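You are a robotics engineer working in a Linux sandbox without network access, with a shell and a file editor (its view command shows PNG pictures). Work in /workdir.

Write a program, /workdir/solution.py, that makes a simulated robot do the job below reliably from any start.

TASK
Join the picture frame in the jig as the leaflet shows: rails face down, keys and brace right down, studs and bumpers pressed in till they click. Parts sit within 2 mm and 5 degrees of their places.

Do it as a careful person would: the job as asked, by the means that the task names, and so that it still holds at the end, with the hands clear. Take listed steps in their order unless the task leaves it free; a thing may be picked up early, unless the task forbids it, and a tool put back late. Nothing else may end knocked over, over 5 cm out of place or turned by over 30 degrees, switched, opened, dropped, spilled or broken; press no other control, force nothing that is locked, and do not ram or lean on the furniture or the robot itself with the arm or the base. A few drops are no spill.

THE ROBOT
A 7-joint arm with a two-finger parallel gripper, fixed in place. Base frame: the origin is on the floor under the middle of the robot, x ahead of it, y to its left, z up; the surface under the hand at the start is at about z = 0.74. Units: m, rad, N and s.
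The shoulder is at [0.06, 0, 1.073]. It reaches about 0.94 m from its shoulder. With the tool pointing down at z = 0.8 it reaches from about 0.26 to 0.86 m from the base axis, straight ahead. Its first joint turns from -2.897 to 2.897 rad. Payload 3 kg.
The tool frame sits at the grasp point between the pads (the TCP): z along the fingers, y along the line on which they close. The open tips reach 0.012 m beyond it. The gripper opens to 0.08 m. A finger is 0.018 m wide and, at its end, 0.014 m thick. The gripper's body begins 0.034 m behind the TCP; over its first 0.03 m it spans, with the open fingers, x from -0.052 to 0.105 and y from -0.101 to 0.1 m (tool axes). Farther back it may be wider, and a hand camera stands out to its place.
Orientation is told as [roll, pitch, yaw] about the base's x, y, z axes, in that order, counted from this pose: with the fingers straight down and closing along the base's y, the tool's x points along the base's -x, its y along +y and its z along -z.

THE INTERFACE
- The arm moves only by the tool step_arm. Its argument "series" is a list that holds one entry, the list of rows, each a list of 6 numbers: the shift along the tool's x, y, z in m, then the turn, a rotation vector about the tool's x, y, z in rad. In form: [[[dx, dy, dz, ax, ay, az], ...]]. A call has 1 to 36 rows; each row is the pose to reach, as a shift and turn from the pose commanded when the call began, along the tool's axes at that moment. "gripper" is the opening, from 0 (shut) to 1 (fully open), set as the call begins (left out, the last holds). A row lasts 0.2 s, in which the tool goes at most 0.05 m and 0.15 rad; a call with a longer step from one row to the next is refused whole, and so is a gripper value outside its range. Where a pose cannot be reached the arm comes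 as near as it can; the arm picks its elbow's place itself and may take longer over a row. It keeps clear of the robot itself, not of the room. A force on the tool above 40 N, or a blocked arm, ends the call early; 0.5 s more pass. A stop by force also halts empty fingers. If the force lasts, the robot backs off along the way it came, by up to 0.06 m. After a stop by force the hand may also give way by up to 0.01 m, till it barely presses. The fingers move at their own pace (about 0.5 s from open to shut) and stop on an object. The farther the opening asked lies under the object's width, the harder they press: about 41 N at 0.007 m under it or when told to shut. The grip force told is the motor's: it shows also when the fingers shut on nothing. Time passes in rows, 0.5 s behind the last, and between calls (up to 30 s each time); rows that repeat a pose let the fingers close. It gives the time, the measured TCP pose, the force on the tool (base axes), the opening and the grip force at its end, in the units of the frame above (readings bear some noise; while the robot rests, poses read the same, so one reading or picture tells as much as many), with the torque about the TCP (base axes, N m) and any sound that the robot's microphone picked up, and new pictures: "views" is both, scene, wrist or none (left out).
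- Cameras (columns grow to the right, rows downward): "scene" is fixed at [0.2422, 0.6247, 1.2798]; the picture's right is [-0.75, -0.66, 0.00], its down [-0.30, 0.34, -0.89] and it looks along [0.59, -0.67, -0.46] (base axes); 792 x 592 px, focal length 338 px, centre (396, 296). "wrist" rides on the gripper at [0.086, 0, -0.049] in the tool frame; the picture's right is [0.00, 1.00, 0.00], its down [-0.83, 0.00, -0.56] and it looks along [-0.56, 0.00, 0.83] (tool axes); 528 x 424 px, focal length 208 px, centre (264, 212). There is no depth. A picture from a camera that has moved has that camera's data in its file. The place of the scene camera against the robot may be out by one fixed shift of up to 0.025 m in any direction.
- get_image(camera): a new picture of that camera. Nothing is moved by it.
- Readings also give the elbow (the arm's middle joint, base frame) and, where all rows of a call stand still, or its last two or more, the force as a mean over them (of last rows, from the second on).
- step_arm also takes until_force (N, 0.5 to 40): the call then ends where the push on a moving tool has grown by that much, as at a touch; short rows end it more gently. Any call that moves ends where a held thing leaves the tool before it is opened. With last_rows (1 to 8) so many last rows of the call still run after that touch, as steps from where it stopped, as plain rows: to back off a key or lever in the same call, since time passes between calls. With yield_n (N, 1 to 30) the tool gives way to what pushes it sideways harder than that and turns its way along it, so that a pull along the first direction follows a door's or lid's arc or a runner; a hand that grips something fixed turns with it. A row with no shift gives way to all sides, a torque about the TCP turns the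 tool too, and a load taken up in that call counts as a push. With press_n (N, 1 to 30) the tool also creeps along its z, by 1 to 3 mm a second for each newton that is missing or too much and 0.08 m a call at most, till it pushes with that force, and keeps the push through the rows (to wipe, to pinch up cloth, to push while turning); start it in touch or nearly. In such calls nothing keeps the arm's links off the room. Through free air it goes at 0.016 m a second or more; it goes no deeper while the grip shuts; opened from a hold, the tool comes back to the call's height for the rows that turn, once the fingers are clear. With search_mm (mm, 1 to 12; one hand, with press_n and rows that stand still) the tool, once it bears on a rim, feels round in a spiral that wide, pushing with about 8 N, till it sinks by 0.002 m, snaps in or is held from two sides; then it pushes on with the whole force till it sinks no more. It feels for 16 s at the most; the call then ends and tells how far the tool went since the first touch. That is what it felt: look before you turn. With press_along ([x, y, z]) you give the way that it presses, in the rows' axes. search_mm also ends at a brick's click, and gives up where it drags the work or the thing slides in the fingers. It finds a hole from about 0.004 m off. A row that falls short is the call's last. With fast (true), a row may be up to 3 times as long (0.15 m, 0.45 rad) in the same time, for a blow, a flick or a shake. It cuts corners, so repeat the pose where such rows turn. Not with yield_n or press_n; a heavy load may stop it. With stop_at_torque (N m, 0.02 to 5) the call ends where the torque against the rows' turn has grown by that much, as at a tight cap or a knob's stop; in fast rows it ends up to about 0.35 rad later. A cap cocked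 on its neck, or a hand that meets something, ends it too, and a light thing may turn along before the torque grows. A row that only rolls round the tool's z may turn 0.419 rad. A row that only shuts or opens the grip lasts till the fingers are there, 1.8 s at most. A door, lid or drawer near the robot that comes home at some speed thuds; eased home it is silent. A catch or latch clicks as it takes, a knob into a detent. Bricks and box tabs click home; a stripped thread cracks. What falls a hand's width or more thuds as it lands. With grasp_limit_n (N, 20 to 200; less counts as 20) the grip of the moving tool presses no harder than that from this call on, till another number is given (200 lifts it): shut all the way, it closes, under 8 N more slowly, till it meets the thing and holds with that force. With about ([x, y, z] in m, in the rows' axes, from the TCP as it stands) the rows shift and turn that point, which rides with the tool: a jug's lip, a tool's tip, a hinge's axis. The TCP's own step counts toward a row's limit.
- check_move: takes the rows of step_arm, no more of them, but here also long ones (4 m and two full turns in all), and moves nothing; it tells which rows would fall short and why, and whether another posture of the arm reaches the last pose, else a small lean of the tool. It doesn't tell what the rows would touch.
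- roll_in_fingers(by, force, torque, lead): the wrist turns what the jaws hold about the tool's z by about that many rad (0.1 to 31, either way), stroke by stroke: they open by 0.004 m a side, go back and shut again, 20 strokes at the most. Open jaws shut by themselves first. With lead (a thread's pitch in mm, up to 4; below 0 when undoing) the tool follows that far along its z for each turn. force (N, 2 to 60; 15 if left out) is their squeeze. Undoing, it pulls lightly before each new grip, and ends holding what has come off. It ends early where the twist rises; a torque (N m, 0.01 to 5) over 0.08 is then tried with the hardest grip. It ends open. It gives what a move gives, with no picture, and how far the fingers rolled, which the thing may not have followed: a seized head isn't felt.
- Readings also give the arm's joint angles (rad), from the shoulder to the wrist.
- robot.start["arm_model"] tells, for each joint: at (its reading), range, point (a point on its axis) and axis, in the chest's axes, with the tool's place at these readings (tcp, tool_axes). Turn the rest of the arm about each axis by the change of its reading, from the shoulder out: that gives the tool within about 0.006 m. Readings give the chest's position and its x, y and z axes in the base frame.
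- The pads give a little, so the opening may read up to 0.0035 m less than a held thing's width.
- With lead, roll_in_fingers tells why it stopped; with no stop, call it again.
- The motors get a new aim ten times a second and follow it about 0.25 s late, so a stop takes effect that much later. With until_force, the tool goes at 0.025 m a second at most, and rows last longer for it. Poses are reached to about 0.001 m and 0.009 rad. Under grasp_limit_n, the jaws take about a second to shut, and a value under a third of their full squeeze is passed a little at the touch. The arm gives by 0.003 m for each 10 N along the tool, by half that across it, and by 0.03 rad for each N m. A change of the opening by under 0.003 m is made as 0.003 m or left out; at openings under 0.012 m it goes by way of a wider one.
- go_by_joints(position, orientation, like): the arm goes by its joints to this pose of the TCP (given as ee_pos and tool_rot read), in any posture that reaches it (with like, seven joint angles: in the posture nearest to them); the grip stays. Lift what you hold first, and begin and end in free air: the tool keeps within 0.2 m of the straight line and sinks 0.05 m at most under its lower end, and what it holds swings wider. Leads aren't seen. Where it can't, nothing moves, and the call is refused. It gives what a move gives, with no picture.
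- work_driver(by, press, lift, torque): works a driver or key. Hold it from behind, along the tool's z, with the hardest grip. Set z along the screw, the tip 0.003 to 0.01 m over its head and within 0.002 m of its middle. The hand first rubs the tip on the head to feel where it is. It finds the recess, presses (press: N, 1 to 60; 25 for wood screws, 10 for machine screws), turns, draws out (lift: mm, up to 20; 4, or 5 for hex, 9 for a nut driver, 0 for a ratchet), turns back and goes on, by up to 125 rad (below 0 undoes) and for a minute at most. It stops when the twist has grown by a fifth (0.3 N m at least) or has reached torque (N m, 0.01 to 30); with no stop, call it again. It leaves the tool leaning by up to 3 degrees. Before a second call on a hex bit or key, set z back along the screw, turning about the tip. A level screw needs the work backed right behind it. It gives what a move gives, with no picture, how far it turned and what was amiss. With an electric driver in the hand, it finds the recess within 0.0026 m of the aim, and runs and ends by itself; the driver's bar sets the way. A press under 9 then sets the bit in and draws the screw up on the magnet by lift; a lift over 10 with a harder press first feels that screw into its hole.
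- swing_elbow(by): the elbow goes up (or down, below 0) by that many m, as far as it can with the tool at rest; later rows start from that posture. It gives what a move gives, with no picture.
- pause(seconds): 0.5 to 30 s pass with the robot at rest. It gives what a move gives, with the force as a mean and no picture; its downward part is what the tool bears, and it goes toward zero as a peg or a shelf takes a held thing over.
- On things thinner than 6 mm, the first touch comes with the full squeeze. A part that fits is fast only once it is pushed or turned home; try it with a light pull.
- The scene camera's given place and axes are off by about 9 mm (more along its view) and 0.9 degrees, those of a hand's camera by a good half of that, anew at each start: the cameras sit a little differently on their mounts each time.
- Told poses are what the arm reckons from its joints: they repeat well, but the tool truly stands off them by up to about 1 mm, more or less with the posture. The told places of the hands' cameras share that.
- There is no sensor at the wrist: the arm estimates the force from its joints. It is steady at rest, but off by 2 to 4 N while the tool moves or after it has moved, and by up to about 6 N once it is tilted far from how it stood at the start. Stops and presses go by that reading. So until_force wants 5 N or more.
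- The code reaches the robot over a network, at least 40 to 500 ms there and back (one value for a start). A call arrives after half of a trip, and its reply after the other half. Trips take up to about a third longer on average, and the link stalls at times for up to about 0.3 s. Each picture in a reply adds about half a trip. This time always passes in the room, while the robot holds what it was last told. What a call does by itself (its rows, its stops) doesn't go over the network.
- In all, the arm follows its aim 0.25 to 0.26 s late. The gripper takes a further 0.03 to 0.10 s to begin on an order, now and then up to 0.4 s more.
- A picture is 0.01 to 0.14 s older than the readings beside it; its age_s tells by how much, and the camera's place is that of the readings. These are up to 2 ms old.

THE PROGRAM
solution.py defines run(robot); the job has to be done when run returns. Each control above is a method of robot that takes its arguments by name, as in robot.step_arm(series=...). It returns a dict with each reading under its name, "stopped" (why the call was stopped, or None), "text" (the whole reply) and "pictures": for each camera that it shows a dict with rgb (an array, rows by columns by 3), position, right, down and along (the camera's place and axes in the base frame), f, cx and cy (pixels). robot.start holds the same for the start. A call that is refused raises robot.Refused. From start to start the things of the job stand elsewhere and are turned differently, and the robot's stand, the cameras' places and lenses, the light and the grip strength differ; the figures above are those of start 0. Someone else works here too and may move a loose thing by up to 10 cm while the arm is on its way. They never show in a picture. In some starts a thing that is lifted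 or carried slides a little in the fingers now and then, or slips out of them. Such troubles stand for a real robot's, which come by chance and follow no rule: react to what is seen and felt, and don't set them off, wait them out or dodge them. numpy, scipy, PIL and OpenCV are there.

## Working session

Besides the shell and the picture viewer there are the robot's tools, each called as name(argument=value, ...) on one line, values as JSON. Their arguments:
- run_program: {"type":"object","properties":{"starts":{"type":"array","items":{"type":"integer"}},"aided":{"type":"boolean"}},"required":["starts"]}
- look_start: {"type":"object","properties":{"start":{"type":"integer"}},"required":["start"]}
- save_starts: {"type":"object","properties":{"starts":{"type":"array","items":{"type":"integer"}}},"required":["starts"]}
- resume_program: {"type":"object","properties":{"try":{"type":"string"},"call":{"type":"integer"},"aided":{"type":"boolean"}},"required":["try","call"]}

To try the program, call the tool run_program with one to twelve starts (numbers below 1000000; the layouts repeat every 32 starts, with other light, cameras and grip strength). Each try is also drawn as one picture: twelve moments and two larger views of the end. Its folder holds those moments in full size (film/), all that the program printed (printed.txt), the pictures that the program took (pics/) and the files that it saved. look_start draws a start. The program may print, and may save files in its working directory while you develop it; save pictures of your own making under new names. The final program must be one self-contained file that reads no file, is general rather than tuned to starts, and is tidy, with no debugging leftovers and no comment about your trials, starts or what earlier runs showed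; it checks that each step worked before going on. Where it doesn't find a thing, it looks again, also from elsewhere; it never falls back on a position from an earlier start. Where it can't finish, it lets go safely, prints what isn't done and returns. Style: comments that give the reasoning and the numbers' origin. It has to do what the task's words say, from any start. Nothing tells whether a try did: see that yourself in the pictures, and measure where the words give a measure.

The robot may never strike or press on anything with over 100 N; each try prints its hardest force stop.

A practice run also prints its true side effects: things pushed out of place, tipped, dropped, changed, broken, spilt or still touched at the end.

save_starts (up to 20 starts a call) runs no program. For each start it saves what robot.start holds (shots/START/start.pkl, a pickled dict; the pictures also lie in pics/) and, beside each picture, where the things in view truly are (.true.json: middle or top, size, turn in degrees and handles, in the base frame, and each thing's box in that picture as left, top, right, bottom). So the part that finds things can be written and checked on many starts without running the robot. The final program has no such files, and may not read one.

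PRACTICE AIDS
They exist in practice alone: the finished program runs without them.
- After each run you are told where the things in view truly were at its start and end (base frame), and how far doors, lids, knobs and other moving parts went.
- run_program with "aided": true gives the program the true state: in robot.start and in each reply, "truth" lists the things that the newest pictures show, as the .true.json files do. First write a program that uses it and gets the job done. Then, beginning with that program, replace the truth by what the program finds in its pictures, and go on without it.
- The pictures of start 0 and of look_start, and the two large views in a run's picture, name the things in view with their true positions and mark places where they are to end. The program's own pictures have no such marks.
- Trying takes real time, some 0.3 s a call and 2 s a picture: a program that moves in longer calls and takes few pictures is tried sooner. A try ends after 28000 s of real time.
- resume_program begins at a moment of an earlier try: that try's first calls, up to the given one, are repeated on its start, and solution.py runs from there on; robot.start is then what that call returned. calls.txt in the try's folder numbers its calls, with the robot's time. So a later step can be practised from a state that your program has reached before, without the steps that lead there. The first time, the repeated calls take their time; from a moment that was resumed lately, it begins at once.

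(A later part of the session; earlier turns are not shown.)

run_program(starts=[40,43,48,33,36,37,32,34,38,45,46,47])

```text
start 40: the program ran to its end; ended at 627 s after 303 calls; force stops 0; side effects: none; picture: runs/017_start40/film.png
truly, at the start (base frame, m): bottom rail middle [0.25, 0.775, 0.759], turned 45.0 degrees; plain rail middle [0.303, 0.722, 0.759], turned 45.0 degrees; short rail middle [0.384, 0.697, 0.759], turned 45.0 degrees; short rail middle [0.706, 0.39, 0.759], turned 45.0 degrees; dovetail key middle [0.725, 0.138, 0.768], turned -45.0 degrees; dovetail key middle [0.76, 0.174, 0.768], turned -45.0 degrees; dovetail key middle [0.795, 0.209, 0.768], turned -45.0 degrees; dovetail key middle [0.831, 0.244, 0.768], turned -45.0 degrees; pine brace middle [0.795, 0.305, 0.756], turned -45.0 degrees; hanging stud middle [0.527, 0.199, 0.748], turned -4.0 degrees; rubber bumper middle [0.268, 0.601, 0.764], turned -45.0 degrees; hanging stud middle [0.67, 0.14, 0.757], turned 41.0 degrees; rubber bumper middle [0.296, 0.527, 0.759], turned -87.0 degrees
truly, at the end (base frame, m): bottom rail middle [0.472, 0.43, 0.771], turned -45.0 degrees; plain rail middle [0.569, 0.527, 0.771], turned 135.0 degrees; short rail middle [0.45, 0.549, 0.771], turned -135.0 degrees; short rail middle [0.591, 0.408, 0.771], turned 45.0 degrees; dovetail key middle [0.542, 0.36, 0.775], turned 0.0 degrees; dovetail key middle [0.402, 0.5, 0.775], turned -90.0 degrees; dovetail key middle [0.499, 0.598, 0.775], turned 0.0 degrees; dovetail key middle [0.639, 0.457, 0.775], turned -90.0 degrees; pine brace middle [0.521, 0.478, 0.775], turned -45.0 degrees; hanging stud middle [0.448, 0.55, 0.786], turned 142.0 degrees; rubber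 bumper middle [0.514, 0.384, 0.784], turned -75.0 degrees; hanging stud middle [0.592, 0.406, 0.786], turned -50.0 degrees; rubber bumper middle [0.426, 0.472, 0.784], turned -102.0 degrees; corner jig middle [0.52, 0.478, 0.759], turned -45.0 degrees; green work board middle [0.534, 0.492, 0.751], turned -45.0 degrees; joining leaflet middle [0.724, 0.682, 0.873], turned -45.0 degrees

start 43: the program ran to its end; ended at 629 s after 307 calls; force stops 0; side effects: none; picture: runs/017_start43/film.png
truly, at the start (base frame, m): bottom rail middle [0.677, 0.403, 0.759], turned -168.0 degrees; plain rail middle [0.675, 0.296, 0.759], turned 0.0 degrees; short rail middle [0.703, 0.202, 0.759], turned 169.0 degrees; short rail middle [0.725, -0.224, 0.759], turned 0.0 degrees; dovetail key middle [0.56, -0.415, 0.768], turned -90.0 degrees; dovetail key middle [0.61, -0.415, 0.768], turned -90.0 degrees; dovetail key middle [0.66, -0.415, 0.768], turned -90.0 degrees; dovetail key middle [0.71, -0.415, 0.768], turned -90.0 degrees; pine brace middle [0.725, -0.315, 0.756], turned -90.0 degrees; hanging stud middle [0.48, -0.191, 0.748], turned -163.0 degrees; rubber bumper middle [0.565, 0.235, 0.764], turned -90.0 degrees; hanging stud middle [0.53, -0.283, 0.757], turned 177.0 degrees; rubber bumper middle [0.53, 0.176, 0.758], turned -86.0 degrees; corner jig middle [0.655, -0.03, 0.759], turned -90.0 degrees; green work board middle [0.675, -0.03, 0.751], turned -90.0 degrees
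truly, at the end (base frame, m): bottom rail middle [0.587, -0.03, 0.771], turned -90.0 degrees; plain rail middle [0.725, -0.03, 0.771], turned 90.0 degrees; short rail middle [0.656, 0.069, 0.771], turned 180.0 degrees; short rail middle [0.656, -0.129, 0.771], turned 0.0 degrees; dovetail key middle [0.587, 0.069, 0.775], turned -135.0 degrees; dovetail key middle [0.587, -0.129, 0.775], turned -45.0 degrees; dovetail key middle [0.725, 0.069, 0.775], turned -45.0 degrees; dovetail key middle [0.725, -0.129, 0.775], turned -133.0 degrees; pine brace middle [0.656, -0.03, 0.775], turned -90.0 degrees; hanging stud middle [0.656, 0.072, 0.786], turned 53.0 degrees; rubber bumper middle [0.585, -0.092, 0.784], turned -120.0 degrees; hanging stud middle [0.656, -0.132, 0.786], turned -80.0 degrees; rubber bumper middle [0.585, 0.032, 0.784], turned 149.0 degrees; corner jig middle [0.655, -0.03, 0.759], turned -90.0 degrees; green work board middle [0.675, -0.03, 0.751], turned -90.0 degrees; joining leaflet middle [0.949, -0.028, 0.873], turned -90.0 degrees

start 48: the program ran to its end; ended at 826 s after 368 calls; force stops 0; side effects: none; picture: runs/017_start48/film.png
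truly, at the start (base frame, m): bottom rail middle [0.215, 0.81, 0.759], turned 45.0 degrees; plain rail middle [0.268, 0.757, 0.759], turned 45.0 degrees; short rail middle [0.349, 0.733, 0.759], turned 45.0 degrees; short rail middle [0.671, 0.425, 0.759], turned 45.0 degrees; dovetail key middle [0.689, 0.173, 0.768], turned -45.0 degrees; dovetail key middle [0.725, 0.209, 0.768], turned -45.0 degrees; dovetail key middle [0.76, 0.244, 0.768], turned -45.0 degrees; dovetail key middle [0.795, 0.279, 0.768], turned -45.0 degrees; pine brace middle [0.735, 0.361, 0.756], turned -45.0 degrees; hanging stud middle [0.548, 0.247, 0.757], turned 66.0 degrees; hanging stud middle [0.646, 0.156, 0.757], turned 176.0 degrees
truly, at the end (base frame, m): bottom rail middle [0.437, 0.465, 0.771], turned -45.0 degrees; plain rail middle [0.534, 0.562, 0.771], turned 135.0 degrees; short rail middle [0.415, 0.584, 0.771], turned -135.0 degrees; short rail middle [0.556, 0.443, 0.771], turned 45.0 degrees; dovetail key middle [0.507, 0.395, 0.775], turned 0.0 degrees; dovetail key middle [0.367, 0.535, 0.775], turned -89.0 degrees; dovetail key middle [0.464, 0.632, 0.775], turned 0.0 degrees; dovetail key middle [0.605, 0.492, 0.775], turned -90.0 degrees; pine brace middle [0.487, 0.513, 0.783], turned -46.0 degrees; hanging stud middle [0.547, 0.248, 0.757], turned 163.0 degrees; rubber bumper middle [0.194, 0.569, 0.75], turned -113.0 degrees; hanging stud middle [0.646, 0.155, 0.757], turned -95.0 degrees; rubber bumper middle [0.277, 0.502, 0.75], turned 39.0 degrees; corner jig middle [0.485, 0.513, 0.759], turned -45.0 degrees; green work board middle [0.499, 0.527, 0.751], turned -45.0 degrees; joining leaflet middle [0.689, 0.718, 0.873], turned -45.0 degrees
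Trying again: the brace does not sit right.
Trying again: the brace does not sit right.
Trying again: the jig has moved.
Trying again: the jig has moved.
Trying again: the part slipped out of the fingers.
Trying again: no brace is to be seen.
Trying again: no brace is to be seen.
Trying again: no brace is to be seen.
Trying again: no brace is to be seen.
Trying again: no brace is to be seen.
Trying again: no brace is to be seen.
Trying again: no brace is to be seen.
Trying again: no brace is to be seen.
Trying again: no brace is to be seen.
Giving up: the brace would not go in.  Not done: brace, stud, stud, bumper, bumper

start 33: the program ran to its end; ended at 667 s after 308 calls; force stops 0; side effects: none; picture: runs/017_start33/film.png
truly, at the start (base frame, m): bottom rail middle [0.183, 0.814, 0.759], turned 56.0 degrees; plain rail middle [0.268, 0.757, 0.759], turned 45.0 degrees; short rail middle [0.349, 0.733, 0.759], turned 45.0 degrees; short rail middle [0.671, 0.425, 0.759], turned 45.0 degrees; dovetail key middle [0.689, 0.173, 0.768], turned -45.0 degrees; dovetail key middle [0.725, 0.209, 0.768], turned -45.0 degrees; dovetail key middle [0.76, 0.244, 0.768], turned -45.0 degrees; dovetail key middle [0.795, 0.279, 0.768], turned -45.0 degrees; pine brace middle [0.735, 0.361, 0.756], turned -45.0 degrees; hanging stud middle [0.494, 0.312, 0.757], turned -77.0 degrees; rubber bumper middle [0.149, 0.603, 0.75], turned 73.0 degrees; hanging stud middle [0.603, 0.197, 0.757], turned 103.0 degrees; rubber bumper middle [0.219, 0.526, 0.75], turned -144.0 degrees
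truly, at the end (base frame, m): bottom rail middle [0.436, 0.465, 0.771], turned -45.0 degrees; plain rail middle [0.534, 0.562, 0.771], turned 135.0 degrees; short rail middle [0.415, 0.584, 0.771], turned -135.0 degrees; short rail middle [0.555, 0.443, 0.771], turned 45.0 degrees; dovetail key middle [0.366, 0.535, 0.775], turned -90.0 degrees; dovetail key middle [0.506, 0.395, 0.775], turned -2.0 degrees; dovetail key middle [0.463, 0.633, 0.775], turned 0.0 degrees; dovetail key middle [0.604, 0.492, 0.775], turned -90.0 degrees; pine brace middle [0.485, 0.514, 0.775], turned -45.0 degrees; hanging stud middle [0.413, 0.586, 0.786], turned 143.0 degrees; rubber bumper middle [0.478, 0.42, 0.784], turned 28.0 degrees; hanging stud middle [0.557, 0.442, 0.786], turned -37.0 degrees; rubber bumper middle [0.391, 0.507, 0.784], turned 144.0 degrees; corner jig middle [0.485, 0.513, 0.759], turned -45.0 degrees; green work board middle [0.499, 0.527, 0.751], turned -45.0 degrees; joining leaflet middle [0.689, 0.718, 0.873], turned -45.0 degrees
Trying again: the short rail is not where it was.

start 36: the program ran to its end; ended at 636 s after 320 calls; force stops 0; side effects: none; picture: runs/017_start36/film.png
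truly, at the start (base frame, m): bottom rail middle [0.25, 0.775, 0.759], turned 45.0 degrees; plain rail middle [0.303, 0.722, 0.759], turned 45.0 degrees; short rail middle [0.399, 0.705, 0.759], turned -126.0 degrees; short rail middle [0.706, 0.39, 0.759], turned 45.0 degrees; dovetail key middle [0.725, 0.138, 0.768], turned -45.0 degrees; dovetail key middle [0.76, 0.174, 0.768], turned -45.0 degrees; dovetail key middle [0.795, 0.209, 0.768], turned -45.0 degrees; dovetail key middle [0.831, 0.244, 0.768], turned -45.0 degrees; pine brace middle [0.86, 0.317, 0.756], turned 78.0 degrees; hanging stud middle [0.573, 0.281, 0.757], turned 79.0 degrees; rubber bumper middle [0.259, 0.552, 0.759], turned -69.0 degrees; hanging stud middle [0.697, 0.178, 0.757], turned 115.0 degrees; rubber bumper middle [0.343, 0.465, 0.759], turned 28.0 degrees
truly, at the end (base frame, m): bottom rail middle [0.471, 0.43, 0.771], turned -45.0 degrees; plain rail middle [0.569, 0.527, 0.771], turned 135.0 degrees; short rail middle [0.45, 0.549, 0.771], turned -135.0 degrees; short rail middle [0.59, 0.408, 0.771], turned 45.0 degrees; dovetail key middle [0.541, 0.36, 0.775], turned 0.0 degrees; dovetail key middle [0.401, 0.5, 0.775], turned -90.0 degrees; dovetail key middle [0.498, 0.597, 0.775], turned 1.0 degrees; dovetail key middle [0.639, 0.457, 0.775], turned -90.0 degrees; pine brace middle [0.52, 0.478, 0.775], turned -45.0 degrees; hanging stud middle [0.448, 0.55, 0.786], turned 127.0 degrees; rubber bumper middle [0.514, 0.384, 0.784], turned -69.0 degrees; hanging stud middle [0.592, 0.407, 0.786], turned -76.0 degrees; rubber bumper middle [0.426, 0.472, 0.784], turned 28.0 degrees; corner jig middle [0.52, 0.478, 0.759], turned -45.0 degrees; green work board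 middle [0.534, 0.492, 0.751], turned -45.0 degrees; joining leaflet middle [0.724, 0.682, 0.873], turned -45.0 degrees

start 37: the program ran to its end; ended at 601 s after 304 calls; force stops 0; side effects: none; picture: runs/017_start37/film.png
truly, at the start (base frame, m): bottom rail middle [0.226, 0.779, 0.759], turned 22.0 degrees; plain rail middle [0.303, 0.722, 0.759], turned 45.0 degrees; short rail middle [0.384, 0.697, 0.759], turned 45.0 degrees; short rail middle [0.706, 0.39, 0.759], turned 45.0 degrees; dovetail key middle [0.725, 0.138, 0.768], turned -45.0 degrees; dovetail key middle [0.76, 0.174, 0.768], turned -45.0 degrees; dovetail key middle [0.795, 0.209, 0.768], turned -45.0 degrees; dovetail key middle [0.831, 0.244, 0.768], turned -45.0 degrees; pine brace middle [0.779, 0.319, 0.756], turned 76.0 degrees; hanging stud middle [0.583, 0.236, 0.757], turned -107.0 degrees; hanging stud middle [0.629, 0.2, 0.757], turned -147.0 degrees; corner jig middle [0.52, 0.478, 0.759], turned -45.0 degrees; green work board middle [0.534, 0.492, 0.751], turned -45.0 degrees
truly, at the end (base frame, m): bottom rail middle [0.472, 0.43, 0.771], turned -45.0 degrees; plain rail middle [0.569, 0.527, 0.771], turned 135.0 degrees; short rail middle [0.45, 0.548, 0.771], turned -135.0 degrees; short rail middle [0.591, 0.408, 0.772], turned 45.0 degrees; dovetail key middle [0.542, 0.359, 0.775], turned 0.0 degrees; dovetail key middle [0.402, 0.5, 0.775], turned -90.0 degrees; dovetail key middle [0.499, 0.596, 0.775], turned 0.0 degrees; dovetail key middle [0.64, 0.457, 0.775], turned -90.0 degrees; pine brace middle [0.521, 0.478, 0.775], turned 135.0 degrees; hanging stud middle [0.449, 0.55, 0.786], turned 129.0 degrees; rubber bumper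 middle [0.514, 0.384, 0.784], turned -151.0 degrees; hanging stud middle [0.593, 0.406, 0.786], turned -35.0 degrees; rubber bumper middle [0.427, 0.472, 0.784], turned 93.0 degrees; corner jig middle [0.52, 0.478, 0.759], turned -45.0 degrees; green work board middle [0.534, 0.492, 0.751], turned -45.0 degrees; joining leaflet middle [0.724, 0.682, 0.873], turned -45.0 degrees

start 32: the program ran to its end; ended at 631 s after 305 calls; force stops 0; side effects: none; picture: runs/017_start32/film.png
truly, at the start (base frame, m): bottom rail middle [0.699, 0.373, 0.759], turned 166.0 degrees; plain rail middle [0.675, 0.296, 0.759], turned 0.0 degrees; short rail middle [0.737, 0.232, 0.759], turned 167.0 degrees; short rail middle [0.725, -0.224, 0.759], turned 0.0 degrees; dovetail key middle [0.56, -0.415, 0.768], turned -90.0 degrees; dovetail key middle [0.61, -0.415, 0.768], turned -90.0 degrees; dovetail key middle [0.66, -0.415, 0.768], turned -90.0 degrees; dovetail key middle [0.71, -0.415, 0.768], turned -90.0 degrees; pine brace middle [0.757, -0.314, 0.756], turned -109.0 degrees; hanging stud middle [0.485, -0.264, 0.748], turned -115.0 degrees; rubber bumper middle [0.511, 0.253, 0.759], turned -38.0 degrees; hanging stud middle [0.586, -0.345, 0.757], turned 119.0 degrees; rubber bumper middle [0.493, 0.129, 0.75], turned -118.0 degrees; corner jig middle [0.655, -0.03, 0.759], turned -90.0 degrees
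truly, at the end (base frame, m): bottom rail middle [0.588, -0.03, 0.771], turned -90.0 degrees; plain rail middle [0.725, -0.031, 0.771], turned 90.0 degrees; short rail middle [0.656, 0.069, 0.771], turned 180.0 degrees; short rail middle [0.656, -0.13, 0.771], turned 0.0 degrees; dovetail key middle [0.587, 0.069, 0.775], turned -135.0 degrees; dovetail key middle [0.587, -0.13, 0.775], turned -44.0 degrees; dovetail key middle [0.725, 0.069, 0.775], turned -46.0 degrees; dovetail key middle [0.725, -0.13, 0.775], turned -135.0 degrees; pine brace middle [0.656, -0.031, 0.775], turned -90.0 degrees; hanging stud middle [0.656, 0.071, 0.786], turned 69.0 degrees; rubber bumper middle [0.585, -0.092, 0.784], turned -84.0 degrees; hanging stud middle [0.656, -0.132, 0.786], turned -99.0 degrees; rubber bumper middle [0.585, 0.032, 0.784], turned -134.0 degrees; corner jig middle [0.655, -0.03, 0.759], turned -90.0 degrees; green work board middle [0.675, -0.03, 0.751], turned -90.0 degrees; joining leaflet middle [0.945, -0.03, 0.873], turned -90.0 degrees

start 34: the program ran to its end; ended at 770 s after 322 calls; force stops 0; side effects: none; picture: runs/017_start34/film.png
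truly, at the start (base frame, m): bottom rail middle [0.675, 0.371, 0.759], turned 0.0 degrees; plain rail middle [0.673, 0.323, 0.759], turned 0.0 degrees; short rail middle [0.715, 0.221, 0.759], turned 0.0 degrees; short rail middle [0.725, -0.224, 0.759], turned 0.0 degrees; dovetail key middle [0.56, -0.415, 0.768], turned -90.0 degrees; dovetail key middle [0.61, -0.415, 0.768], turned -90.0 degrees; dovetail key middle [0.66, -0.415, 0.768], turned -90.0 degrees; dovetail key middle [0.71, -0.415, 0.768], turned -90.0 degrees; pine brace middle [0.814, -0.361, 0.756], turned -50.0 degrees; hanging stud middle [0.564, -0.209, 0.757], turned 41.0 degrees; rubber bumper middle [0.463, 0.22, 0.75], turned 169.0 degrees; hanging stud middle [0.565, -0.29, 0.766], turned -90.0 degrees; rubber bumper middle [0.465, 0.141, 0.75], turned 154.0 degrees; corner jig middle [0.655, -0.03, 0.759], turned -90.0 degrees; green work board middle [0.675, -0.03, 0.751], turned -90.0 degrees
truly, at the end (base frame, m): bottom rail middle [0.588, -0.03, 0.771], turned -90.0 degrees; plain rail middle [0.725, -0.03, 0.771], turned 90.0 degrees; short rail middle [0.656, 0.069, 0.771], turned 180.0 degrees; short rail middle [0.656, -0.13, 0.771], turned 0.0 degrees; dovetail key middle [0.588, 0.069, 0.775], turned -135.0 degrees; dovetail key middle [0.588, -0.129, 0.775], turned -46.0 degrees; dovetail key middle [0.725, 0.069, 0.775], turned -45.0 degrees; dovetail key middle [0.725, -0.129, 0.775], turned -135.0 degrees; pine brace middle [0.657, -0.03, 0.775], turned 90.0 degrees; hanging stud middle [0.656, 0.072, 0.786], turned 11.0 degrees; rubber bumper middle [0.585, -0.092, 0.784], turned 123.0 degrees; hanging stud middle [0.656, -0.132, 0.786], turned -77.0 degrees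; rubber bumper middle [0.585, 0.032, 0.784], turned 139.0 degrees; corner jig middle [0.656, -0.03, 0.759], turned -90.0 degrees; green work board middle [0.675, -0.03, 0.751], turned -90.0 degrees; joining leaflet middle [0.946, -0.026, 0.873], turned -90.0 degrees
Trying again: the part slipped out of the fingers.
Trying again: the part slipped out of the fingers.

start 38: the program ran to its end; ended at 713 s after 344 calls; force stops 0; side effects: none; picture: runs/017_start38/film.png
truly, at the start (base frame, m): bottom rail middle [0.635, 0.416, 0.759], turned 141.0 degrees; plain rail middle [0.625, 0.296, 0.759], turned 0.0 degrees; short rail middle [0.665, 0.221, 0.759], turned 0.0 degrees; short rail middle [0.698, -0.198, 0.759], turned 0.0 degrees; dovetail key middle [0.51, -0.415, 0.768], turned -90.0 degrees; dovetail key middle [0.56, -0.415, 0.768], turned -90.0 degrees; dovetail key middle [0.61, -0.415, 0.768], turned -90.0 degrees; dovetail key middle [0.66, -0.415, 0.768], turned -90.0 degrees; pine brace middle [0.756, -0.318, 0.756], turned 57.0 degrees; hanging stud middle [0.482, -0.233, 0.757], turned 168.0 degrees; rubber bumper middle [0.429, 0.229, 0.75], turned 24.0 degrees; hanging stud middle [0.531, -0.327, 0.757], turned 46.0 degrees; rubber bumper middle [0.515, 0.185, 0.764], turned -90.0 degrees
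truly, at the end (base frame, m): bottom rail middle [0.537, -0.03, 0.771], turned -90.0 degrees; plain rail middle [0.675, -0.029, 0.771], turned 90.0 degrees; short rail middle [0.606, 0.069, 0.771], turned 180.0 degrees; short rail middle [0.606, -0.129, 0.771], turned 0.0 degrees; dovetail key middle [0.537, -0.129, 0.775], turned 135.0 degrees; dovetail key middle [0.537, 0.069, 0.775], turned -135.0 degrees; dovetail key middle [0.675, 0.07, 0.775], turned -45.0 degrees; dovetail key middle [0.675, -0.129, 0.775], turned -136.0 degrees; pine brace middle [0.606, -0.03, 0.775], turned -90.0 degrees; hanging stud middle [0.606, 0.072, 0.786], turned 51.0 degrees; rubber bumper middle [0.535, -0.092, 0.784], turned -22.0 degrees; hanging stud middle [0.606, -0.132, 0.786], turned -110.0 degrees; rubber bumper middle [0.535, 0.032, 0.784], turned -119.0 degrees; corner jig middle [0.605, -0.03, 0.759], turned -90.0 degrees; green work board middle [0.625, -0.03, 0.751], turned -90.0 degrees; joining leaflet middle [0.895, -0.03, 0.873], turned -90.0 degrees
Trying again: the part slipped out of the fingers.
Trying again: the part slipped out of the fingers.
Trying again: the part slipped out of the fingers.

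start 45: the program ran to its end; ended at 552 s after 287 calls; force stops 0; side effects: none; picture: runs/017_start45/film.png
truly, at the start (base frame, m): bottom rail middle [0.625, 0.421, 0.759], turned 0.0 degrees; plain rail middle [0.625, 0.346, 0.759], turned 0.0 degrees; short rail middle [0.665, 0.271, 0.759], turned 0.0 degrees; short rail middle [0.699, -0.178, 0.759], turned 12.0 degrees; dovetail key middle [0.51, -0.365, 0.768], turned -90.0 degrees; dovetail key middle [0.56, -0.365, 0.768], turned -90.0 degrees; dovetail key middle [0.61, -0.365, 0.768], turned -90.0 degrees; dovetail key middle [0.66, -0.365, 0.768], turned -90.0 degrees; pine brace middle [0.77, -0.315, 0.756], turned -57.0 degrees; hanging stud middle [0.515, -0.19, 0.766], turned -90.0 degrees; rubber bumper middle [0.532, 0.195, 0.759], turned 82.0 degrees; hanging stud middle [0.515, -0.24, 0.766], turned -90.0 degrees; rubber bumper middle [0.473, 0.13, 0.759], turned 106.0 degrees; corner jig middle [0.605, 0.02, 0.759], turned -90.0 degrees; green work board middle [0.625, 0.02, 0.751], turned -90.0 degrees
truly, at the end (base frame, m): bottom rail middle [0.537, 0.02, 0.771], turned -90.0 degrees; plain rail middle [0.675, 0.02, 0.771], turned 90.0 degrees; short rail middle [0.606, 0.119, 0.771], turned 180.0 degrees; short rail middle [0.606, -0.079, 0.771], turned 0.0 degrees; dovetail key middle [0.537, -0.079, 0.775], turned -45.0 degrees; dovetail key middle [0.537, 0.119, 0.775], turned -136.0 degrees; dovetail key middle [0.675, 0.119, 0.775], turned -45.0 degrees; dovetail key middle [0.675, -0.079, 0.775], turned -135.0 degrees; pine brace middle [0.606, 0.02, 0.775], turned -90.0 degrees; hanging stud middle [0.606, 0.122, 0.786], turned -60.0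 degrees; rubber bumper middle [0.535, -0.042, 0.784], turned 7.0 degrees; hanging stud middle [0.606, -0.082, 0.786], turned -61.0 degrees; rubber bumper middle [0.535, 0.082, 0.784], turned 126.0 degrees; corner jig middle [0.605, 0.02, 0.759], turned -90.0 degrees; green work board middle [0.625, 0.02, 0.751], turned -90.0 degrees; joining leaflet middle [0.899, 0.061, 0.873], turned -91.0 degrees
Trying again: the part slipped out of the fingers.

start 46: the program ran to its end; ended at 551 s after 217 calls; force stops 1, the hardest at 40 N; side effects: none; picture: runs/017_start46/film.png
truly, at the start (base frame, m): bottom rail middle [0.621, 0.291, 0.759], turned -165.0 degrees; plain rail middle [0.625, 0.196, 0.759], turned 0.0 degrees; short rail middle [0.665, 0.121, 0.759], turned 0.0 degrees; short rail middle [0.675, -0.324, 0.759], turned 0.0 degrees; dovetail key middle [0.61, -0.515, 0.768], turned -90.0 degrees; dovetail key middle [0.66, -0.515, 0.768], turned -90.0 degrees; pine brace middle [0.714, -0.425, 0.756], turned 77.0 degrees; hanging stud middle [0.482, -0.338, 0.757], turned 157.0 degrees; rubber bumper middle [0.416, 0.126, 0.75], turned -25.0 degrees; rubber bumper middle [0.421, 0.047, 0.75], turned 27.0 degrees; corner jig middle [0.605, -0.13, 0.759], turned -90.0 degrees; green work board middle [0.625, -0.13, 0.751], turned -90.0 degrees
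truly, at the end (base frame, m): bottom rail middle [0.538, -0.131, 0.771], turned -90.0 degrees; plain rail middle [0.625, 0.196, 0.759], turned 0.0 degrees; short rail middle [0.665, 0.121, 0.759], turned 0.0 degrees; short rail middle [0.675, -0.324, 0.759], turned 0.0 degrees; pine brace middle [0.714, -0.425, 0.756], turned 77.0 degrees; hanging stud middle [0.482, -0.338, 0.757], turned -114.0 degrees; rubber bumper middle [0.416, 0.126, 0.75], turned -25.0 degrees; rubber bumper middle [0.421, 0.047, 0.75], turned 27.0 degrees; corner jig middle [0.607, -0.131, 0.759], turned -90.0 degrees; green work board middle [0.626, -0.13, 0.751], turned -90.0 degrees; joining leaflet middle [0.895, -0.13, 0.873], turned -90.0 degrees
Trying again: the fingers missed the bottom rail.
Trying again: the fingers missed the bottom rail.
Trying again: the fingers missed the bottom rail.
Trying again: the bottom rail does not sit right.
Trying again: the bottom rail does not sit right.
Trying again: the bottom rail does not sit right.
Trying again: the bottom rail does not sit right.
Trying again: the jig has moved.
Trying again: the bottom rail does not sit right.
Trying again: the bottom rail does not sit right.
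Trying again: the bottom rail does not sit right.
Trying again: the bottom rail does not sit right.
Trying again: the bottom rail does not sit right.
Trying again: the bottom rail does not sit right.
Giving up: the bottom rail would not go in.  Not done: bottom rail, plain rail, short rail, short rail, key, key, key, key, brace, stud, stud, bumper, bumper

start 47: the program ran to its end; ended at 717 s after 350 calls; force stops 0; side effects: none; picture: runs/017_start47/film.png
truly, at the start (base frame, m): bottom rail middle [0.68, 0.391, 0.759], turned 170.0 degrees; plain rail middle [0.675, 0.296, 0.759], turned 0.0 degrees; short rail middle [0.714, 0.227, 0.759], turned -170.0 degrees; short rail middle [0.725, -0.224, 0.759], turned 0.0 degrees; dovetail key middle [0.56, -0.415, 0.768], turned -90.0 degrees; dovetail key middle [0.61, -0.415, 0.768], turned -90.0 degrees; dovetail key middle [0.66, -0.415, 0.768], turned -90.0 degrees; dovetail key middle [0.71, -0.415, 0.768], turned -90.0 degrees; pine brace middle [0.823, -0.309, 0.756], turned 133.0 degrees; hanging stud middle [0.565, -0.24, 0.766], turned -90.0 degrees; rubber bumper middle [0.523, 0.186, 0.759], turned 31.0 degrees; hanging stud middle [0.542, -0.316, 0.757], turned -173.0 degrees; rubber bumper middle [0.573, 0.128, 0.759], turned -168.0 degrees
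truly, at the end (base frame, m): bottom rail middle [0.587, -0.03, 0.771], turned -90.0 degrees; plain rail middle [0.725, -0.03, 0.771], turned 90.0 degrees; short rail middle [0.656, 0.07, 0.771], turned 180.0 degrees; short rail middle [0.656, -0.129, 0.771], turned 0.0 degrees; dovetail key middle [0.587, -0.129, 0.775], turned -46.0 degrees; dovetail key middle [0.587, 0.07, 0.775], turned -135.0 degrees; dovetail key middle [0.725, 0.069, 0.775], turned -44.0 degrees; dovetail key middle [0.725, -0.129, 0.775], turned -132.0 degrees; pine brace middle [0.656, -0.029, 0.775], turned -90.0 degrees; hanging stud middle [0.656, 0.072, 0.786], turned -45.0 degrees; rubber bumper middle [0.585, -0.092, 0.784], turned 31.0 degrees; hanging stud middle [0.656, -0.132, 0.786], turned -51.0 degrees; rubber bumper middle [0.585, 0.032, 0.784], turned 134.0 degrees; corner jig middle [0.655, -0.03, 0.759], turned -90.0 degrees; green work board middle [0.675, -0.03, 0.751], turned -90.0 degrees; joining leaflet middle [0.945, -0.03, 0.873], turned -90.0 degrees
Trying again: the part slipped out of the fingers.
Trying again: the part slipped out of the fingers.
```

```bash
cd /workdir && grep -v "  fit\|hover\|  spot\|  run\|checkpoint" runs/017_start46/notes.txt | cut -c1-190 | head -75
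```

```text
#1 jig [0.72 0.73] 0.70
#9 calib [-1.37 -1.    6.65] [ 0.5   0.38 -0.32] jig [ 605.09 -131.21  747.09] [ -0.31  -0.72 -89.55] bias 0.27 found 0.63 596 rms 0.73 grey [105. 120. 130.]
#9 fingers [-0.67 -0.22  0.44]
#15 board [-2.17  5.64] -0.42 0.49 0.58 209
#15   holes [0.01 0.02 0.02 0.   0.  ]
#15   holes [1.5  0.93 0.23 1.03]
#15   holes [ 0.01 -0.01 -0.02  0.06  0.    0.03]
#15   holes [-0.02  0.   -0.01  0.    0.18 -0.03]
#15   holes [ 0.01  0.17  0.03  0.28 -0.01  0.42]
#15   holes [-0.    0.09 -0.    0.01 -0.02 -0.09]
#15   holes [-0.76  0.32 -0.04 -0.29 -0.04 -0.08]
#15 found plain rail [-323.64   23.84   15.09] 89.73 up 1.00 0.71 True
#15 found short rail [-247.98   64.05   13.13] 89.64 up 1.00 0.77 True
#15 found bottom rail [-424.95   20.69   11.73] -75.11 up 1.00 0.64 True
#15 found short rail [196.17  69.28   9.48] 89.69 up 1.00 0.67 True
#15 found brace [294.6  106.01   6.47] 76.99 up 1.00 0.68 True
#15 found stud [ 206.   -124.14    7.7 ] 56.35 up 0.00 0.47 True
#15 found key [384.53  52.61  18.45] 177.29 up 1.00 0.71 True
#15 found key [384.64   2.85  18.33] -1.96 up 1.00 0.67 True
#15 found key [384.04 -95.96  18.91] 0.87 up 1.00 0.75 True
#15 found key [384.47 -46.89  18.39] 0.90 up 1.00 0.77 True
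#15 found stud [ 304.66 -164.75   -1.43] 89.42 up 0.00 0.33 True
#15 found bumper [-256.87 -186.51    1.46] 0.00 up 1.00 0.69 True
#15 found bumper [-178.12 -181.39    1.76] 0.00 up 1.00 0.79 True
#15 hold bottom rail direct [20.  0.  1.] yaw -12.23 tilt -0.18 open 41 cost 1.38
#16   holes [-0.05  1.48]
#16 relocate bottom rail [-424.95   20.69   11.73] -> bottom rail [-422.92   20.11   11.09] -74.95 up 1.000 0.59
#16 hold bottom rail direct [20. -0.  1.] yaw -11.94 tilt 0.04 open 41 cost 1.38
#17   holes [ 0.04  1.79 -0.08  2.83]
#17 relocate bottom rail [-422.92   20.11   11.09] -> bottom rail [-422.97   20.74   12.25] -74.67 up 1.000 0.51
#17 hold bottom rail direct [20.  0.  1.] yaw -11.65 tilt -0.09 open 41 cost 1.38
#21 grip 31.20 27 28.00 [ 0.04 -0.44  0.2   0.    0.   -0.  ]
#23 MISHAP the fingers missed the bottom rail
#24 hold bottom rail direct [20.  0.  1.] yaw -11.65 tilt -0.09 open 41 cost 1.38
#25   holes [-0.04  1.41]
#25 relocate bottom rail [-422.97   20.74   12.25] -> bottom rail [-423.65   20.05   11.12] -74.34 up 1.000 0.57
#25 hold bottom rail direct [20.  0.  1.] yaw -11.40 tilt -0.03 open 41 cost 1.37
#26   holes [ 0.12  1.76 -0.08  2.72]
#26 relocate bottom rail [-423.65   20.05   11.12] -> bottom rail [-423.63   20.62   12.45] -74.18 up 1.000 0.53
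#26 hold bottom rail direct [20.  0.  1.] yaw -11.22 tilt -0.21 open 41 cost 1.37
#30 grip 31.20 27 28.20 [-0.57 -0.4   0.33  0.   -0.   -0.  ]
#32 MISHAP the fingers missed the bottom rail
#33 hold bottom rail direct [20.  0.  1.] yaw -11.22 tilt -0.21 open 41 cost 1.37
#34   holes [-0.03  1.51]
#34 relocate bottom rail [-423.63   20.62   12.45] -> bottom rail [-424.46   19.53   10.8 ] -74.04 up 1.000 0.57
#34 hold bottom rail direct [20. -0.  1.] yaw -11.20 tilt 0.01 open 41 cost 1.37
#35   holes [ 0.5   1.1  -0.08  1.62]
#35 relocate bottom rail [-424.46   19.53   10.8 ] -> bottom rail [-424.61   21.6    12.19] -73.43 up 1.000 0.47
#35 hold bottom rail direct [20. -0.  1.] yaw -10.54 tilt -0.05 open 41 cost 1.37
#39 grip 31.20 27 28.30 [-0.37 -0.32 -0.49 -0.   -0.    0.  ]
#41 MISHAP the fingers missed the bottom rail
#44   jig [0.26 0.46] -2.98 0.66 124
#44 hold bottom rail direct [20. -0.  1.] yaw -10.54 tilt -0.05 open 41 cost 1.37
#45   holes [-0.02  1.65]
#45 relocate bottom rail [-424.61   21.6    12.19] -> bottom rail [-425.15   19.14   11.32] -73.15 up 1.000 0.58
#45 hold bottom rail direct [20.  0.  1.] yaw -10.40 tilt -0.05 open 41 cost 1.37
#46   holes [ 0.49  1.83 -0.03  2.81]
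#46 relocate bottom rail [-425.15   19.14   11.32] -> bottom rail [-425.15   19.95   12.98] -72.90 up 1.000 0.56
#46 hold bottom rail direct [20.  0.  1.] yaw -10.13 tilt -0.31 open 41 cost 1.37
#50 grip 26.80 27 27.50 [-0.76 -0.62 -0.52  0.   -0.   -0.  ]
#51   held [0.23 0.36 0.69] 2
#51 in hand bottom rail 0.69 [ 1.06 -0.17 -3.65] [-0.12  0.35  0.19] []
#52   held [0.68 0.73 0.73] 0
#52 in hand bottom rail 0.68 [-0.  0.  0.] [ 0. -0. -0.] []
#52   jig [0. 0.] 0.00 0.00 0
#56 rail at [-1.54  0.6   4.63  0.   -0.01 -0.  ] [1.70 3.10 3.20]
#60 touch 2.00
#61 pressed 15 1.99 [-5.40 0.10 14.90] False
#62 pressed 30 1.89 [-10.30 1.00 29.90] False
#64   jig [0.5  0.87] -2.41 0.75 52
#64 SEATED bottom rail [0.51 1.16 0.05] [ 0.   -0.   -0.08] 0.64
#64 MISHAP the bottom rail does not sit right
#65 SEATED bottom rail [0.22 1.03 0.07] [ 0.   -0.   -0.05] 0.63
#67 touch 2.00
#68 pressed 15 1.90 [-5.30 2.20 15.20] False
```

```bash
cd /workdir && for d in runs/01[567]_*; do echo -n "$(basename $d | cut -c10-) "; grep -h "calib" $d/notes.txt | sed 's/grey.*//; s/calib//' | tr -s ' '; done 2>/dev/null; cat off.py; cat t_cal3.py | head -30
```

```text
10 #9 [-2.8 -4.59 -2.11] [ 0.11 0. -0.43] jig [655.32 -79.23 749.26] [ 0.05 0.02 -90.11] bias 0.42 found 0.98 587 rms 0.28 
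11 #9 [ 3.99 -0.98 -6.36] [0.63 0. 0.4 ] jig [655.7 -30.05 750.15] [ 0.01 -0.1 -90.03] bias 0.34 found 0.98 597 rms 0.21 
27 #10 [1.52 1.27 0.28] [ 0.13 0.34 -0.31] jig [654.93 -80.39 749.16] [ -0.13 0.13 -90.1 ] bias 0.32 found 0.99 598 rms 0.23 
28 #9 [ -5.29 -2.99 -12.02] [-0.17 0.48 -0.75] jig [519.54 476.79 749.77] [ -0.03 0.02 -44.79] bias 0.42 found 0.99 554 rms 0.21 
29 #9 [10.89 -1.45 -0.15] [ 0.49 -0.11 0.3 ] jig [ 656.07 -130.52 750.11] [ 0.02 -0.14 -90. ] bias 0.52 found 0.97 590 rms 0.24 
3 #10 [-2.31 -0.87 -6.08] [ 0.54 -0.19 -0.21] jig [655.07 70.26 749.8 ] [ 0.02 -0.03 -90.12] bias 0.26 found 0.97 580 rms 0.19 
8 #10 [ 4.95 -2.92 -1.95] [ 0.32 0.52 -0.12] jig [519. 478.2 749.67] [ 0.08 0.01 -44.94] bias 0.28 found 0.99 591 rms 0.20 
9 #9 [ 1.19 1.11 -4.75] [ 0.21 0.14 -0.17] jig [554.78 443.29 749.83] [ 0.02 0.05 -44.91] bias 0.31 found 0.99 601 rms 0.27 
16 #9 [-10.63 10.01 5.53] [ 2.8 0.99 -0.97] jig [484.33 502.13 742.44] [ -0.03 -0.17 -42.17] bias 0.20 found 0.52 475 rms 0.88 
17 #9 [-3.75 2.55 -1.69] [-0.31 0.41 -0.1 ] jig [449.41 548.54 749.47] [ -0.08 0.06 -44.91] bias 0.15 found 0.98 580 rms 0.15 
18 #9 [-4.09 -0.21 -6.93] [ 0.51 -0.33 -0.36] jig [ 654.08 -130.43 749.79] [ -0.1 -0.07 -89.89] bias 0.19 found 0.94 568 rms 0.24 
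19 #9 [3.32 0.3 3.14] [0.27 0.58 0.29] jig [654.02 71.27 749.29] [ 0.02 -0.01 -89.89] bias 0.17 found 1.00 588 rms 0.20 
22 #10 [ 0.67 -3.23 -1.92] [-0.01 -0.05 0.19] jig [655.38 -78.83 749.55] [ -0.03 -0.03 -89.97] bias 0.52 found 0.98 612 rms 0.28 
23 #9 [-2.64 -2.8 -8.22] [ 0.37 0.2 -0.15] jig [654.94 -29.07 749.63] [ 0. -0.01 -89.88] bias 0.66 found 0.96 628 rms 0.27 
24 #9 [-1.18 0.28 -1.36] [0.38 0.13 0.09] jig [655.27 -30.77 750.76] [ -0.09 -0.1 -90.06] bias 0.43 found 0.91 602 rms 0.31 
25 #10 [ 0.6 -1.18 11.32] [-0.07 -0.57 0.16] jig [655.36 -30.89 750.35] [ 0.05 -0.03 -90.15] bias 0.28 found 0.99 551 rms 0.30 
30 #9 [ 0.49 -4.73 4.77] [ 0.59 -0.3 0.52] jig [605.84 -30.45 749.91] [ -0.01 0. -90.1 ] bias 0.25 found 1.00 594 rms 0.23 
31 #9 [-2.2 -1.15 -3.43] [-0.11 0.32 -0.44] jig [605.69 169.53 749.03] [ -0.1 0.06 -90.12] bias 0.21 found 0.98 604 rms 0.17 
32 #9 [ 4.17 -2.44 0.35] [ 0.01 -0.09 0.04] jig [655.88 -30.86 749.42] [ -0.08 -0.08 -90.1 ] bias 0.56 found 0.98 617 rms 0.29 
33 #9 [-5.02 0.43 4.16] [-0.33 0.2 -0.12] jig [483.33 512.76 748.72] [ -0.04 0.16 -45.07] bias 0.20 found 0.97 570 rms 0.22 
34 #9 [-0.7 -0.2 -3.11] [-0.05 0.02 -0.63] jig [654.82 -29.32 750.33] [ 0.1 0.23 -89.99] bias 0.48 found 0.97 600 rms 0.34 
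36 #9 [-0.52 -0.02 -9.45] [0.19 0.77 0.24] jig [518.44 478.74 749.7 ] [ 0.03 0.01 -44.73] bias 0.28 found 0.99 569 rms 0.23 
37 #9 [ 0.47 1.32 10.75] [ 0.21 0.18 -0.1 ] jig [520.12 478.34 750.18] [ 0.15 0.12 -44.9 ] bias 0.39 found 0.96 559 rms 0.24 
38 #10 [ 1.97 2.67 -7.43] [-0.42 -0.14 0.25] jig [606.25 -29.63 750.42] [ -0.07 -0.05 -90.01] bias 0.30 found 0.97 582 rms 0.26 
40 #10 [-2.25 -3.42 -4.52] [ 0.14 -0.1 -0.48] jig [520.55 477.15 749.02] [ 0.01 0.04 -44.97] bias 0.54 found 0.95 615 rms 0.27 
43 #9 [-0.04 -1.69 -3.31] [ 0.16 -0.08 -0.12] jig [655.2 -31.55 750.27] [ -0.04 0.03 -90.18] bias 0.33 found 0.98 612 rms 0.25 
45 #9 [ 1.93 -6.78 15.71] [-0.14 0.16 -0.23] jig [605.25 19.92 748.8 ] [ 0.03 0.1 -89.93] bias 0.31 found 0.95 561 rms 0.22 
46 #9 [-1.37 -1. 6.65] [ 0.5 0.38 -0.32] jig [ 605.09 -131.21 747.09] [ -0.31 -0.72 -89.55] bias 0.27 found 0.63 596 rms 0.73 
47 #10 [0.68 0.75 2.64] [ 0.46 -0.04 0.26] jig [654.28 -29.29 750.74] [ 0.03 -0.01 -90.08] bias 0.27 found 0.97 579 rms 0.23 
48 #9 [-0.24 -3.02 -4.92] [-0.36 0.05 0.48] jig [484.36 512.91 749.01] [ -0.07 -0.02 -45.01] bias 0.48 found 1.00 612 rms 0.27 
"""offline helpers"""
import pickle, glob, sys, time
exec(open('/workdir/solution.py').read())
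class Fake:
    def __init__(s, start): s.start = start
def decode(r):
    r = dict(r); r['pictures'] = {c: {**p, 'rgb': cv2.imdecode(p['rgb'], 1)} for c, p in r['pictures'].items()}
    return r
def load(run):
    s, L = pickle.load(open(f'/workdir/runs/{run}/log.pkl', 'rb'))[:2]
    st = pickle.load(open(f'/workdir/runs/{run}/state.pkl', 'rb'))
    if 'arm_model' not in s: raise SystemExit('no model')
    arm = Arm(Fake(s)); arm.base, arm.mount_error, arm.told_mount, arm.grey = st[:4]; arm.finger_error = st[5] if len(st) > 5 else np.eye(4)
    def view(n):
        arm.reply = decode(L[n - 1][2]); return arm.view()
    return arm, L, st, view
def truth(arm, L, upto=None):
    out = {}
    for _, _, r in L[:upto]:
        for t in r.get('truth', []):
            c = apply(arm.base, 1e3 * np.array(t['centre']))
            out[(t['name'], tuple(np.round(c / 5)))] = (t['name'], c, np.radians(t['yaw']) + heading(arm.base), t['tilt'])
    return list(out.values())
RUNS = ['008_start1', '008_start6', '010_start2', '010_start7', '010_start11', '010_start12', '010_start21']
def bgr(v): return np.ascontiguousarray(np.uint8(v.rgb[..., ::-1]))
from t_cal import *
src = open('t_cal2.py').read().split('for run in')[0]; exec(src)
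for run in sys.argv[1:]:
    arm, L, st, view = load(run)
    ns = [n for n in range(1, len(L)) if L[n-1][2].get('pictures')]
    vs = [view(n) for n in ns[:14]]; k = min(range(5), key=lambda i: abs(vs[i].eye[2]-235)); vs = vs[k:k+8]
    x, r, rf = fit2(arm, vs, gather(vs), 3, per=1.0, perrot=.002)
    print(run, 'jig', x[6:9].round(2), (1e3*x[9:12]).round(1))
    for v, n, d in zip(vs, ns[k:], x[17:].reshape(-1, 6)):
        print('  yaw %4d tilt %3d' % (np.degrees(yaw_of(v.tool)), np.degrees(np.arcsin(v.tool[2,0]))), v.tool[:3,3].round(), np.round(L[n-1][2]['joint angles'],1), (d[:3]-x[6:9]).round(2), (1e3*d[3:]).round(1))
```

```bash
cd /workdir && ls runs/016_start16; cut -c1-200 runs/016_start16/notes.txt | head -30; wc -l runs/016_start16/notes.txt; tail -3 runs/016_start16/notes.txt | cut -c1-250
```

```text
notes.txt
pics
printed.txt
solution.py
#1   run 12 [456.39 497.62 989.5 ] -> [456.5 497.8 989.3] [-0.90 -1.30 -0.20] 80.00 {'gripper': 1.0}  []
#1 jig [0.44 0.76] 0.66
#2   run 4 [ -0.73  -4.1  185.5 ] -> [ -0.14  -3.96 185.8 ] [-0.70 0.50 1.00] 80.00 {}  []
#3   run 6 [ 0.62 20.88 83.06] -> [ 0.49 20.72 83.4 ] [-2.40 -2.40 1.40] 80.00 {}  []
#4   run 12 [11.11  0.37 75.5 ] -> [10.96 -0.07 75.1 ] [0.50 1.00 0.70] 80.00 {}  []
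#5   run 7 [-37.42 -36.32  60.5 ] -> [-37.69 -36.13  60.7 ] [-1.10 -1.00 0.50] 80.00 {}  []
#6   run 18 [-87.29 -23.68  78.55] -> [-86.55 -23.62  78.2 ] [0.20 -1.90 0.10] 80.00 {}  []
#7   run 11 [ 82.78 -30.6   60.5 ] -> [ 82.59 -30.26  60.4 ] [-1.10 -0.40 1.00] 80.00 {}  []
#8   run 18 [ 37.03 -37.72  60.5 ] -> [ 36.91 -37.9   60.6 ] [-0.60 0.20 2.90] 80.00 {}  []
#9   run 8 [-7.86 -4.69 70.96] -> [-8.2  -4.53 70.8 ] [0.60 -1.30 2.20] 80.00 {}  []
#9 calib [-10.63  10.01   5.53] [ 2.8   0.99 -0.97] jig [484.33 502.13 742.44] [ -0.03  -0.17 -42.17] bias 0.20 found 0.52 475 rms 0.88 grey [ 95. 107. 117.]
11 runs/016_start16/notes.txt
#8   run 18 [ 37.03 -37.72  60.5 ] -> [ 36.91 -37.9   60.6 ] [-0.60 0.20 2.90] 80.00 {}  []
#9   run 8 [-7.86 -4.69 70.96] -> [-8.2  -4.53 70.8 ] [0.60 -1.30 2.20] 80.00 {}  []
#9 calib [-10.63  10.01   5.53] [ 2.8   0.99 -0.97] jig [484.33 502.13 742.44] [ -0.03  -0.17 -42.17] bias 0.20 found 0.52 475 rms 0.88 grey [ 95. 107. 117.]
```

```bash
cd /workdir && grep -v "  fit\|hover\|  spot\|  run\|checkpoint\|holes" runs/017_start48/notes.txt | grep -A70 -m1 "hold brace" | cut -c1-170
```

```text
#175 hold brace direct [ 0.  -0.   5.5] yaw 16.72 tilt -0.16 open 36 cost 0.80
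#176 relocate brace [284.97  69.75   7.  ] -> brace [284.68  70.13   7.55] 90.01 up 1.000 0.71
#176 hold brace direct [0.  0.  5.5] yaw 16.84 tilt -0.05 open 36 cost 0.80
#177 relocate brace [284.68  70.13   7.55] -> brace [284.78  69.34   7.56] 90.02 up 1.000 0.75
#177 hold brace direct [ 0.  -0.   5.5] yaw 16.87 tilt 0.14 open 36 cost 0.80
#181 grip 20.90 22 26.70 [-1.01  0.16 -0.32 -0.   -0.   -0.  ]
#182   held [0.67 0.8  0.8 ] 1
#182 in hand brace 0.80 [0.43 0.02 0.29] [-0.    0.13  0.  ] []
#183   held [0.73 0.74 0.74] 0
#183 in hand brace 0.73 [0. 0. 0.] [-0.  0.  0.] []
#190 left brace 6.04 [0.16 0.26] []
#191 searched 0.35 [-0.55 -1.2 ] stopped in row 3: it sank and bears agai
#195 touch 8.55
#196 pressed 15 8.35 [-4.00 -4.80 14.30] False
#197 pressed 30 8.35 [-7.00 -9.10 30.00] False
#199   jig [0. 0.] 0.00 0.00 0
#199 SEATED brace [-0.91 -1.   -0.  ] [ 0.    0.   -0.67] 0.41
#199 MISHAP the brace does not sit right
#200 SEATED brace [-0.83 -1.13 -0.  ] [ 0.    0.   -0.61] 0.41
#202 touch 8.44
#203 pressed 15 8.24 [-5.20 -4.20 15.30] False
#204 pressed 30 8.15 [-9.70 -8.00 30.30] False
#206   jig [0. 0.] 0.00 0.00 0
#206 SEATED brace [-0.15 -1.12  0.  ] [-0.   -0.   -0.56] 0.41
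#206 MISHAP the brace does not sit right
#208 found brace [ 0.05 -9.52 33.  ] 91.24 up 0.99 0.40 False
#208 found brace [-0.17 16.67 35.47] 89.79 up 0.97 0.37 False
#208 found brace [  2.33 -59.35  41.09] 94.54 up 0.96 0.15 False
#208 found brace [ 0.05 -9.52 33.  ] 91.24 up 0.99 0.40 True
#209   jig [-0.05  0.  ] -0.02 1.00 2
#209   rail bottom rail [0.03 2.06] 1.40 0.79 57
#210   jig [-0.   -2.52] -0.36 1.00 28
#211   jig [0.75 0.3 ] -0.38 0.91 95
#211 MISHAP the jig has moved
#213   jig [0.29 0.42] -0.61 0.98 59
#213 SEATED bottom rail [-0.76  1.89  0.04] [0.   0.   0.12] 0.87
#213 SEATED plain rail [ 0.55 -0.95  0.03] [-0.    0.    0.07] 0.86
#213 SEATED short rail [-0.97 -1.12 -0.  ] [-0.   -0.   -0.01] 0.88
#213 SEATED short rail [0.82 0.28 0.  ] [-0.    0.   -0.07] 0.87
#213 SEATED key [0. 0. 0.] 1.00
#213 SEATED key [0. 0. 0.] 1.00
#213 SEATED key [0. 0. 0.] 0.95
#213 SEATED key [0. 0. 0.] 0.94
#214   jig [0.94 0.3 ] -0.31 0.50 2
#214   rail bottom rail [-0.42  1.8 ] 0.86 0.60 53
#215   jig [ 0.75 -2.39] -0.24 1.00 28
#216   jig [0.7  0.39] -0.48 0.88 97
#216 MISHAP the jig has moved
#217   jig [0.09 0.39] -0.70 1.00 2
#217   rail bottom rail [-0.63  1.75] 0.87 0.77 57
#218   jig [0.7  1.25] -0.74 1.00 28
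#218   rail plain rail [ 0.11 -1.09] -0.99 0.64 50
#218 hold brace direct [0.  0.  5.5] yaw -4.19 tilt 9.49 open 36 cost 0.86
#219 relocate brace [ 0.05 -9.52 33.  ] -> brace [-0.02  0.81 40.03] 89.94 up 1.000 0.67
#219 hold brace direct [0.  0.  5.5] yaw -5.49 tilt -0.06 open 36 cost 0.86
#220 relocate brace [-0.02  0.81 40.03] -> brace [-0.04  2.32 40.04] 89.95 up 1.000 0.66
#220 hold brace direct [0.  0.  5.5] yaw -5.47 tilt -0.20 open 36 cost 0.86
#224 grip 20.90 22 27.50 [-0.23  0.06 -0.3   0.   -0.   -0.  ]
#225 MISHAP the part slipped out of the fingers
#228 found brace [ 1.6  -8.91 36.22] 89.87 up 1.00 0.39 False
#228 found brace [ 1.86 22.73 36.86] 88.63 up 0.98 0.28 False
#228 found brace [ -0.03 -58.24  41.81] 87.30 up 0.96 0.13 False
#228 found brace [ 1.6  -8.91 36.22] 89.87 up 1.00 0.39 False
#228 found brace [ 1.86 22.73 36.86] 88.63 up 0.98 0.28 False
#228 found brace [ -0.03 -58.24  41.81] 87.30 up 0.96 0.13 False
#234 found brace [-652.29   22.9    -1.9 ] 91.24 up 1.00 -0.19 False
#234 found brace [-652.29   22.9    -1.9 ] 91.24 up 1.00 -0.19 False
#234 found stud [ 367.38 -138.65    8.08] -141.38 up -0.00 0.52 True
#234 found stud [ 231.37 -137.13   12.31] 0.00 up 1.00 0.41 True
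#234 found bumper [-244.91 -164.8     1.13] 0.00 up 1.00 0.81 True
#234 found bumper [-138.71 -154.14    1.04] 0.00 up 1.00 0.87 True
```

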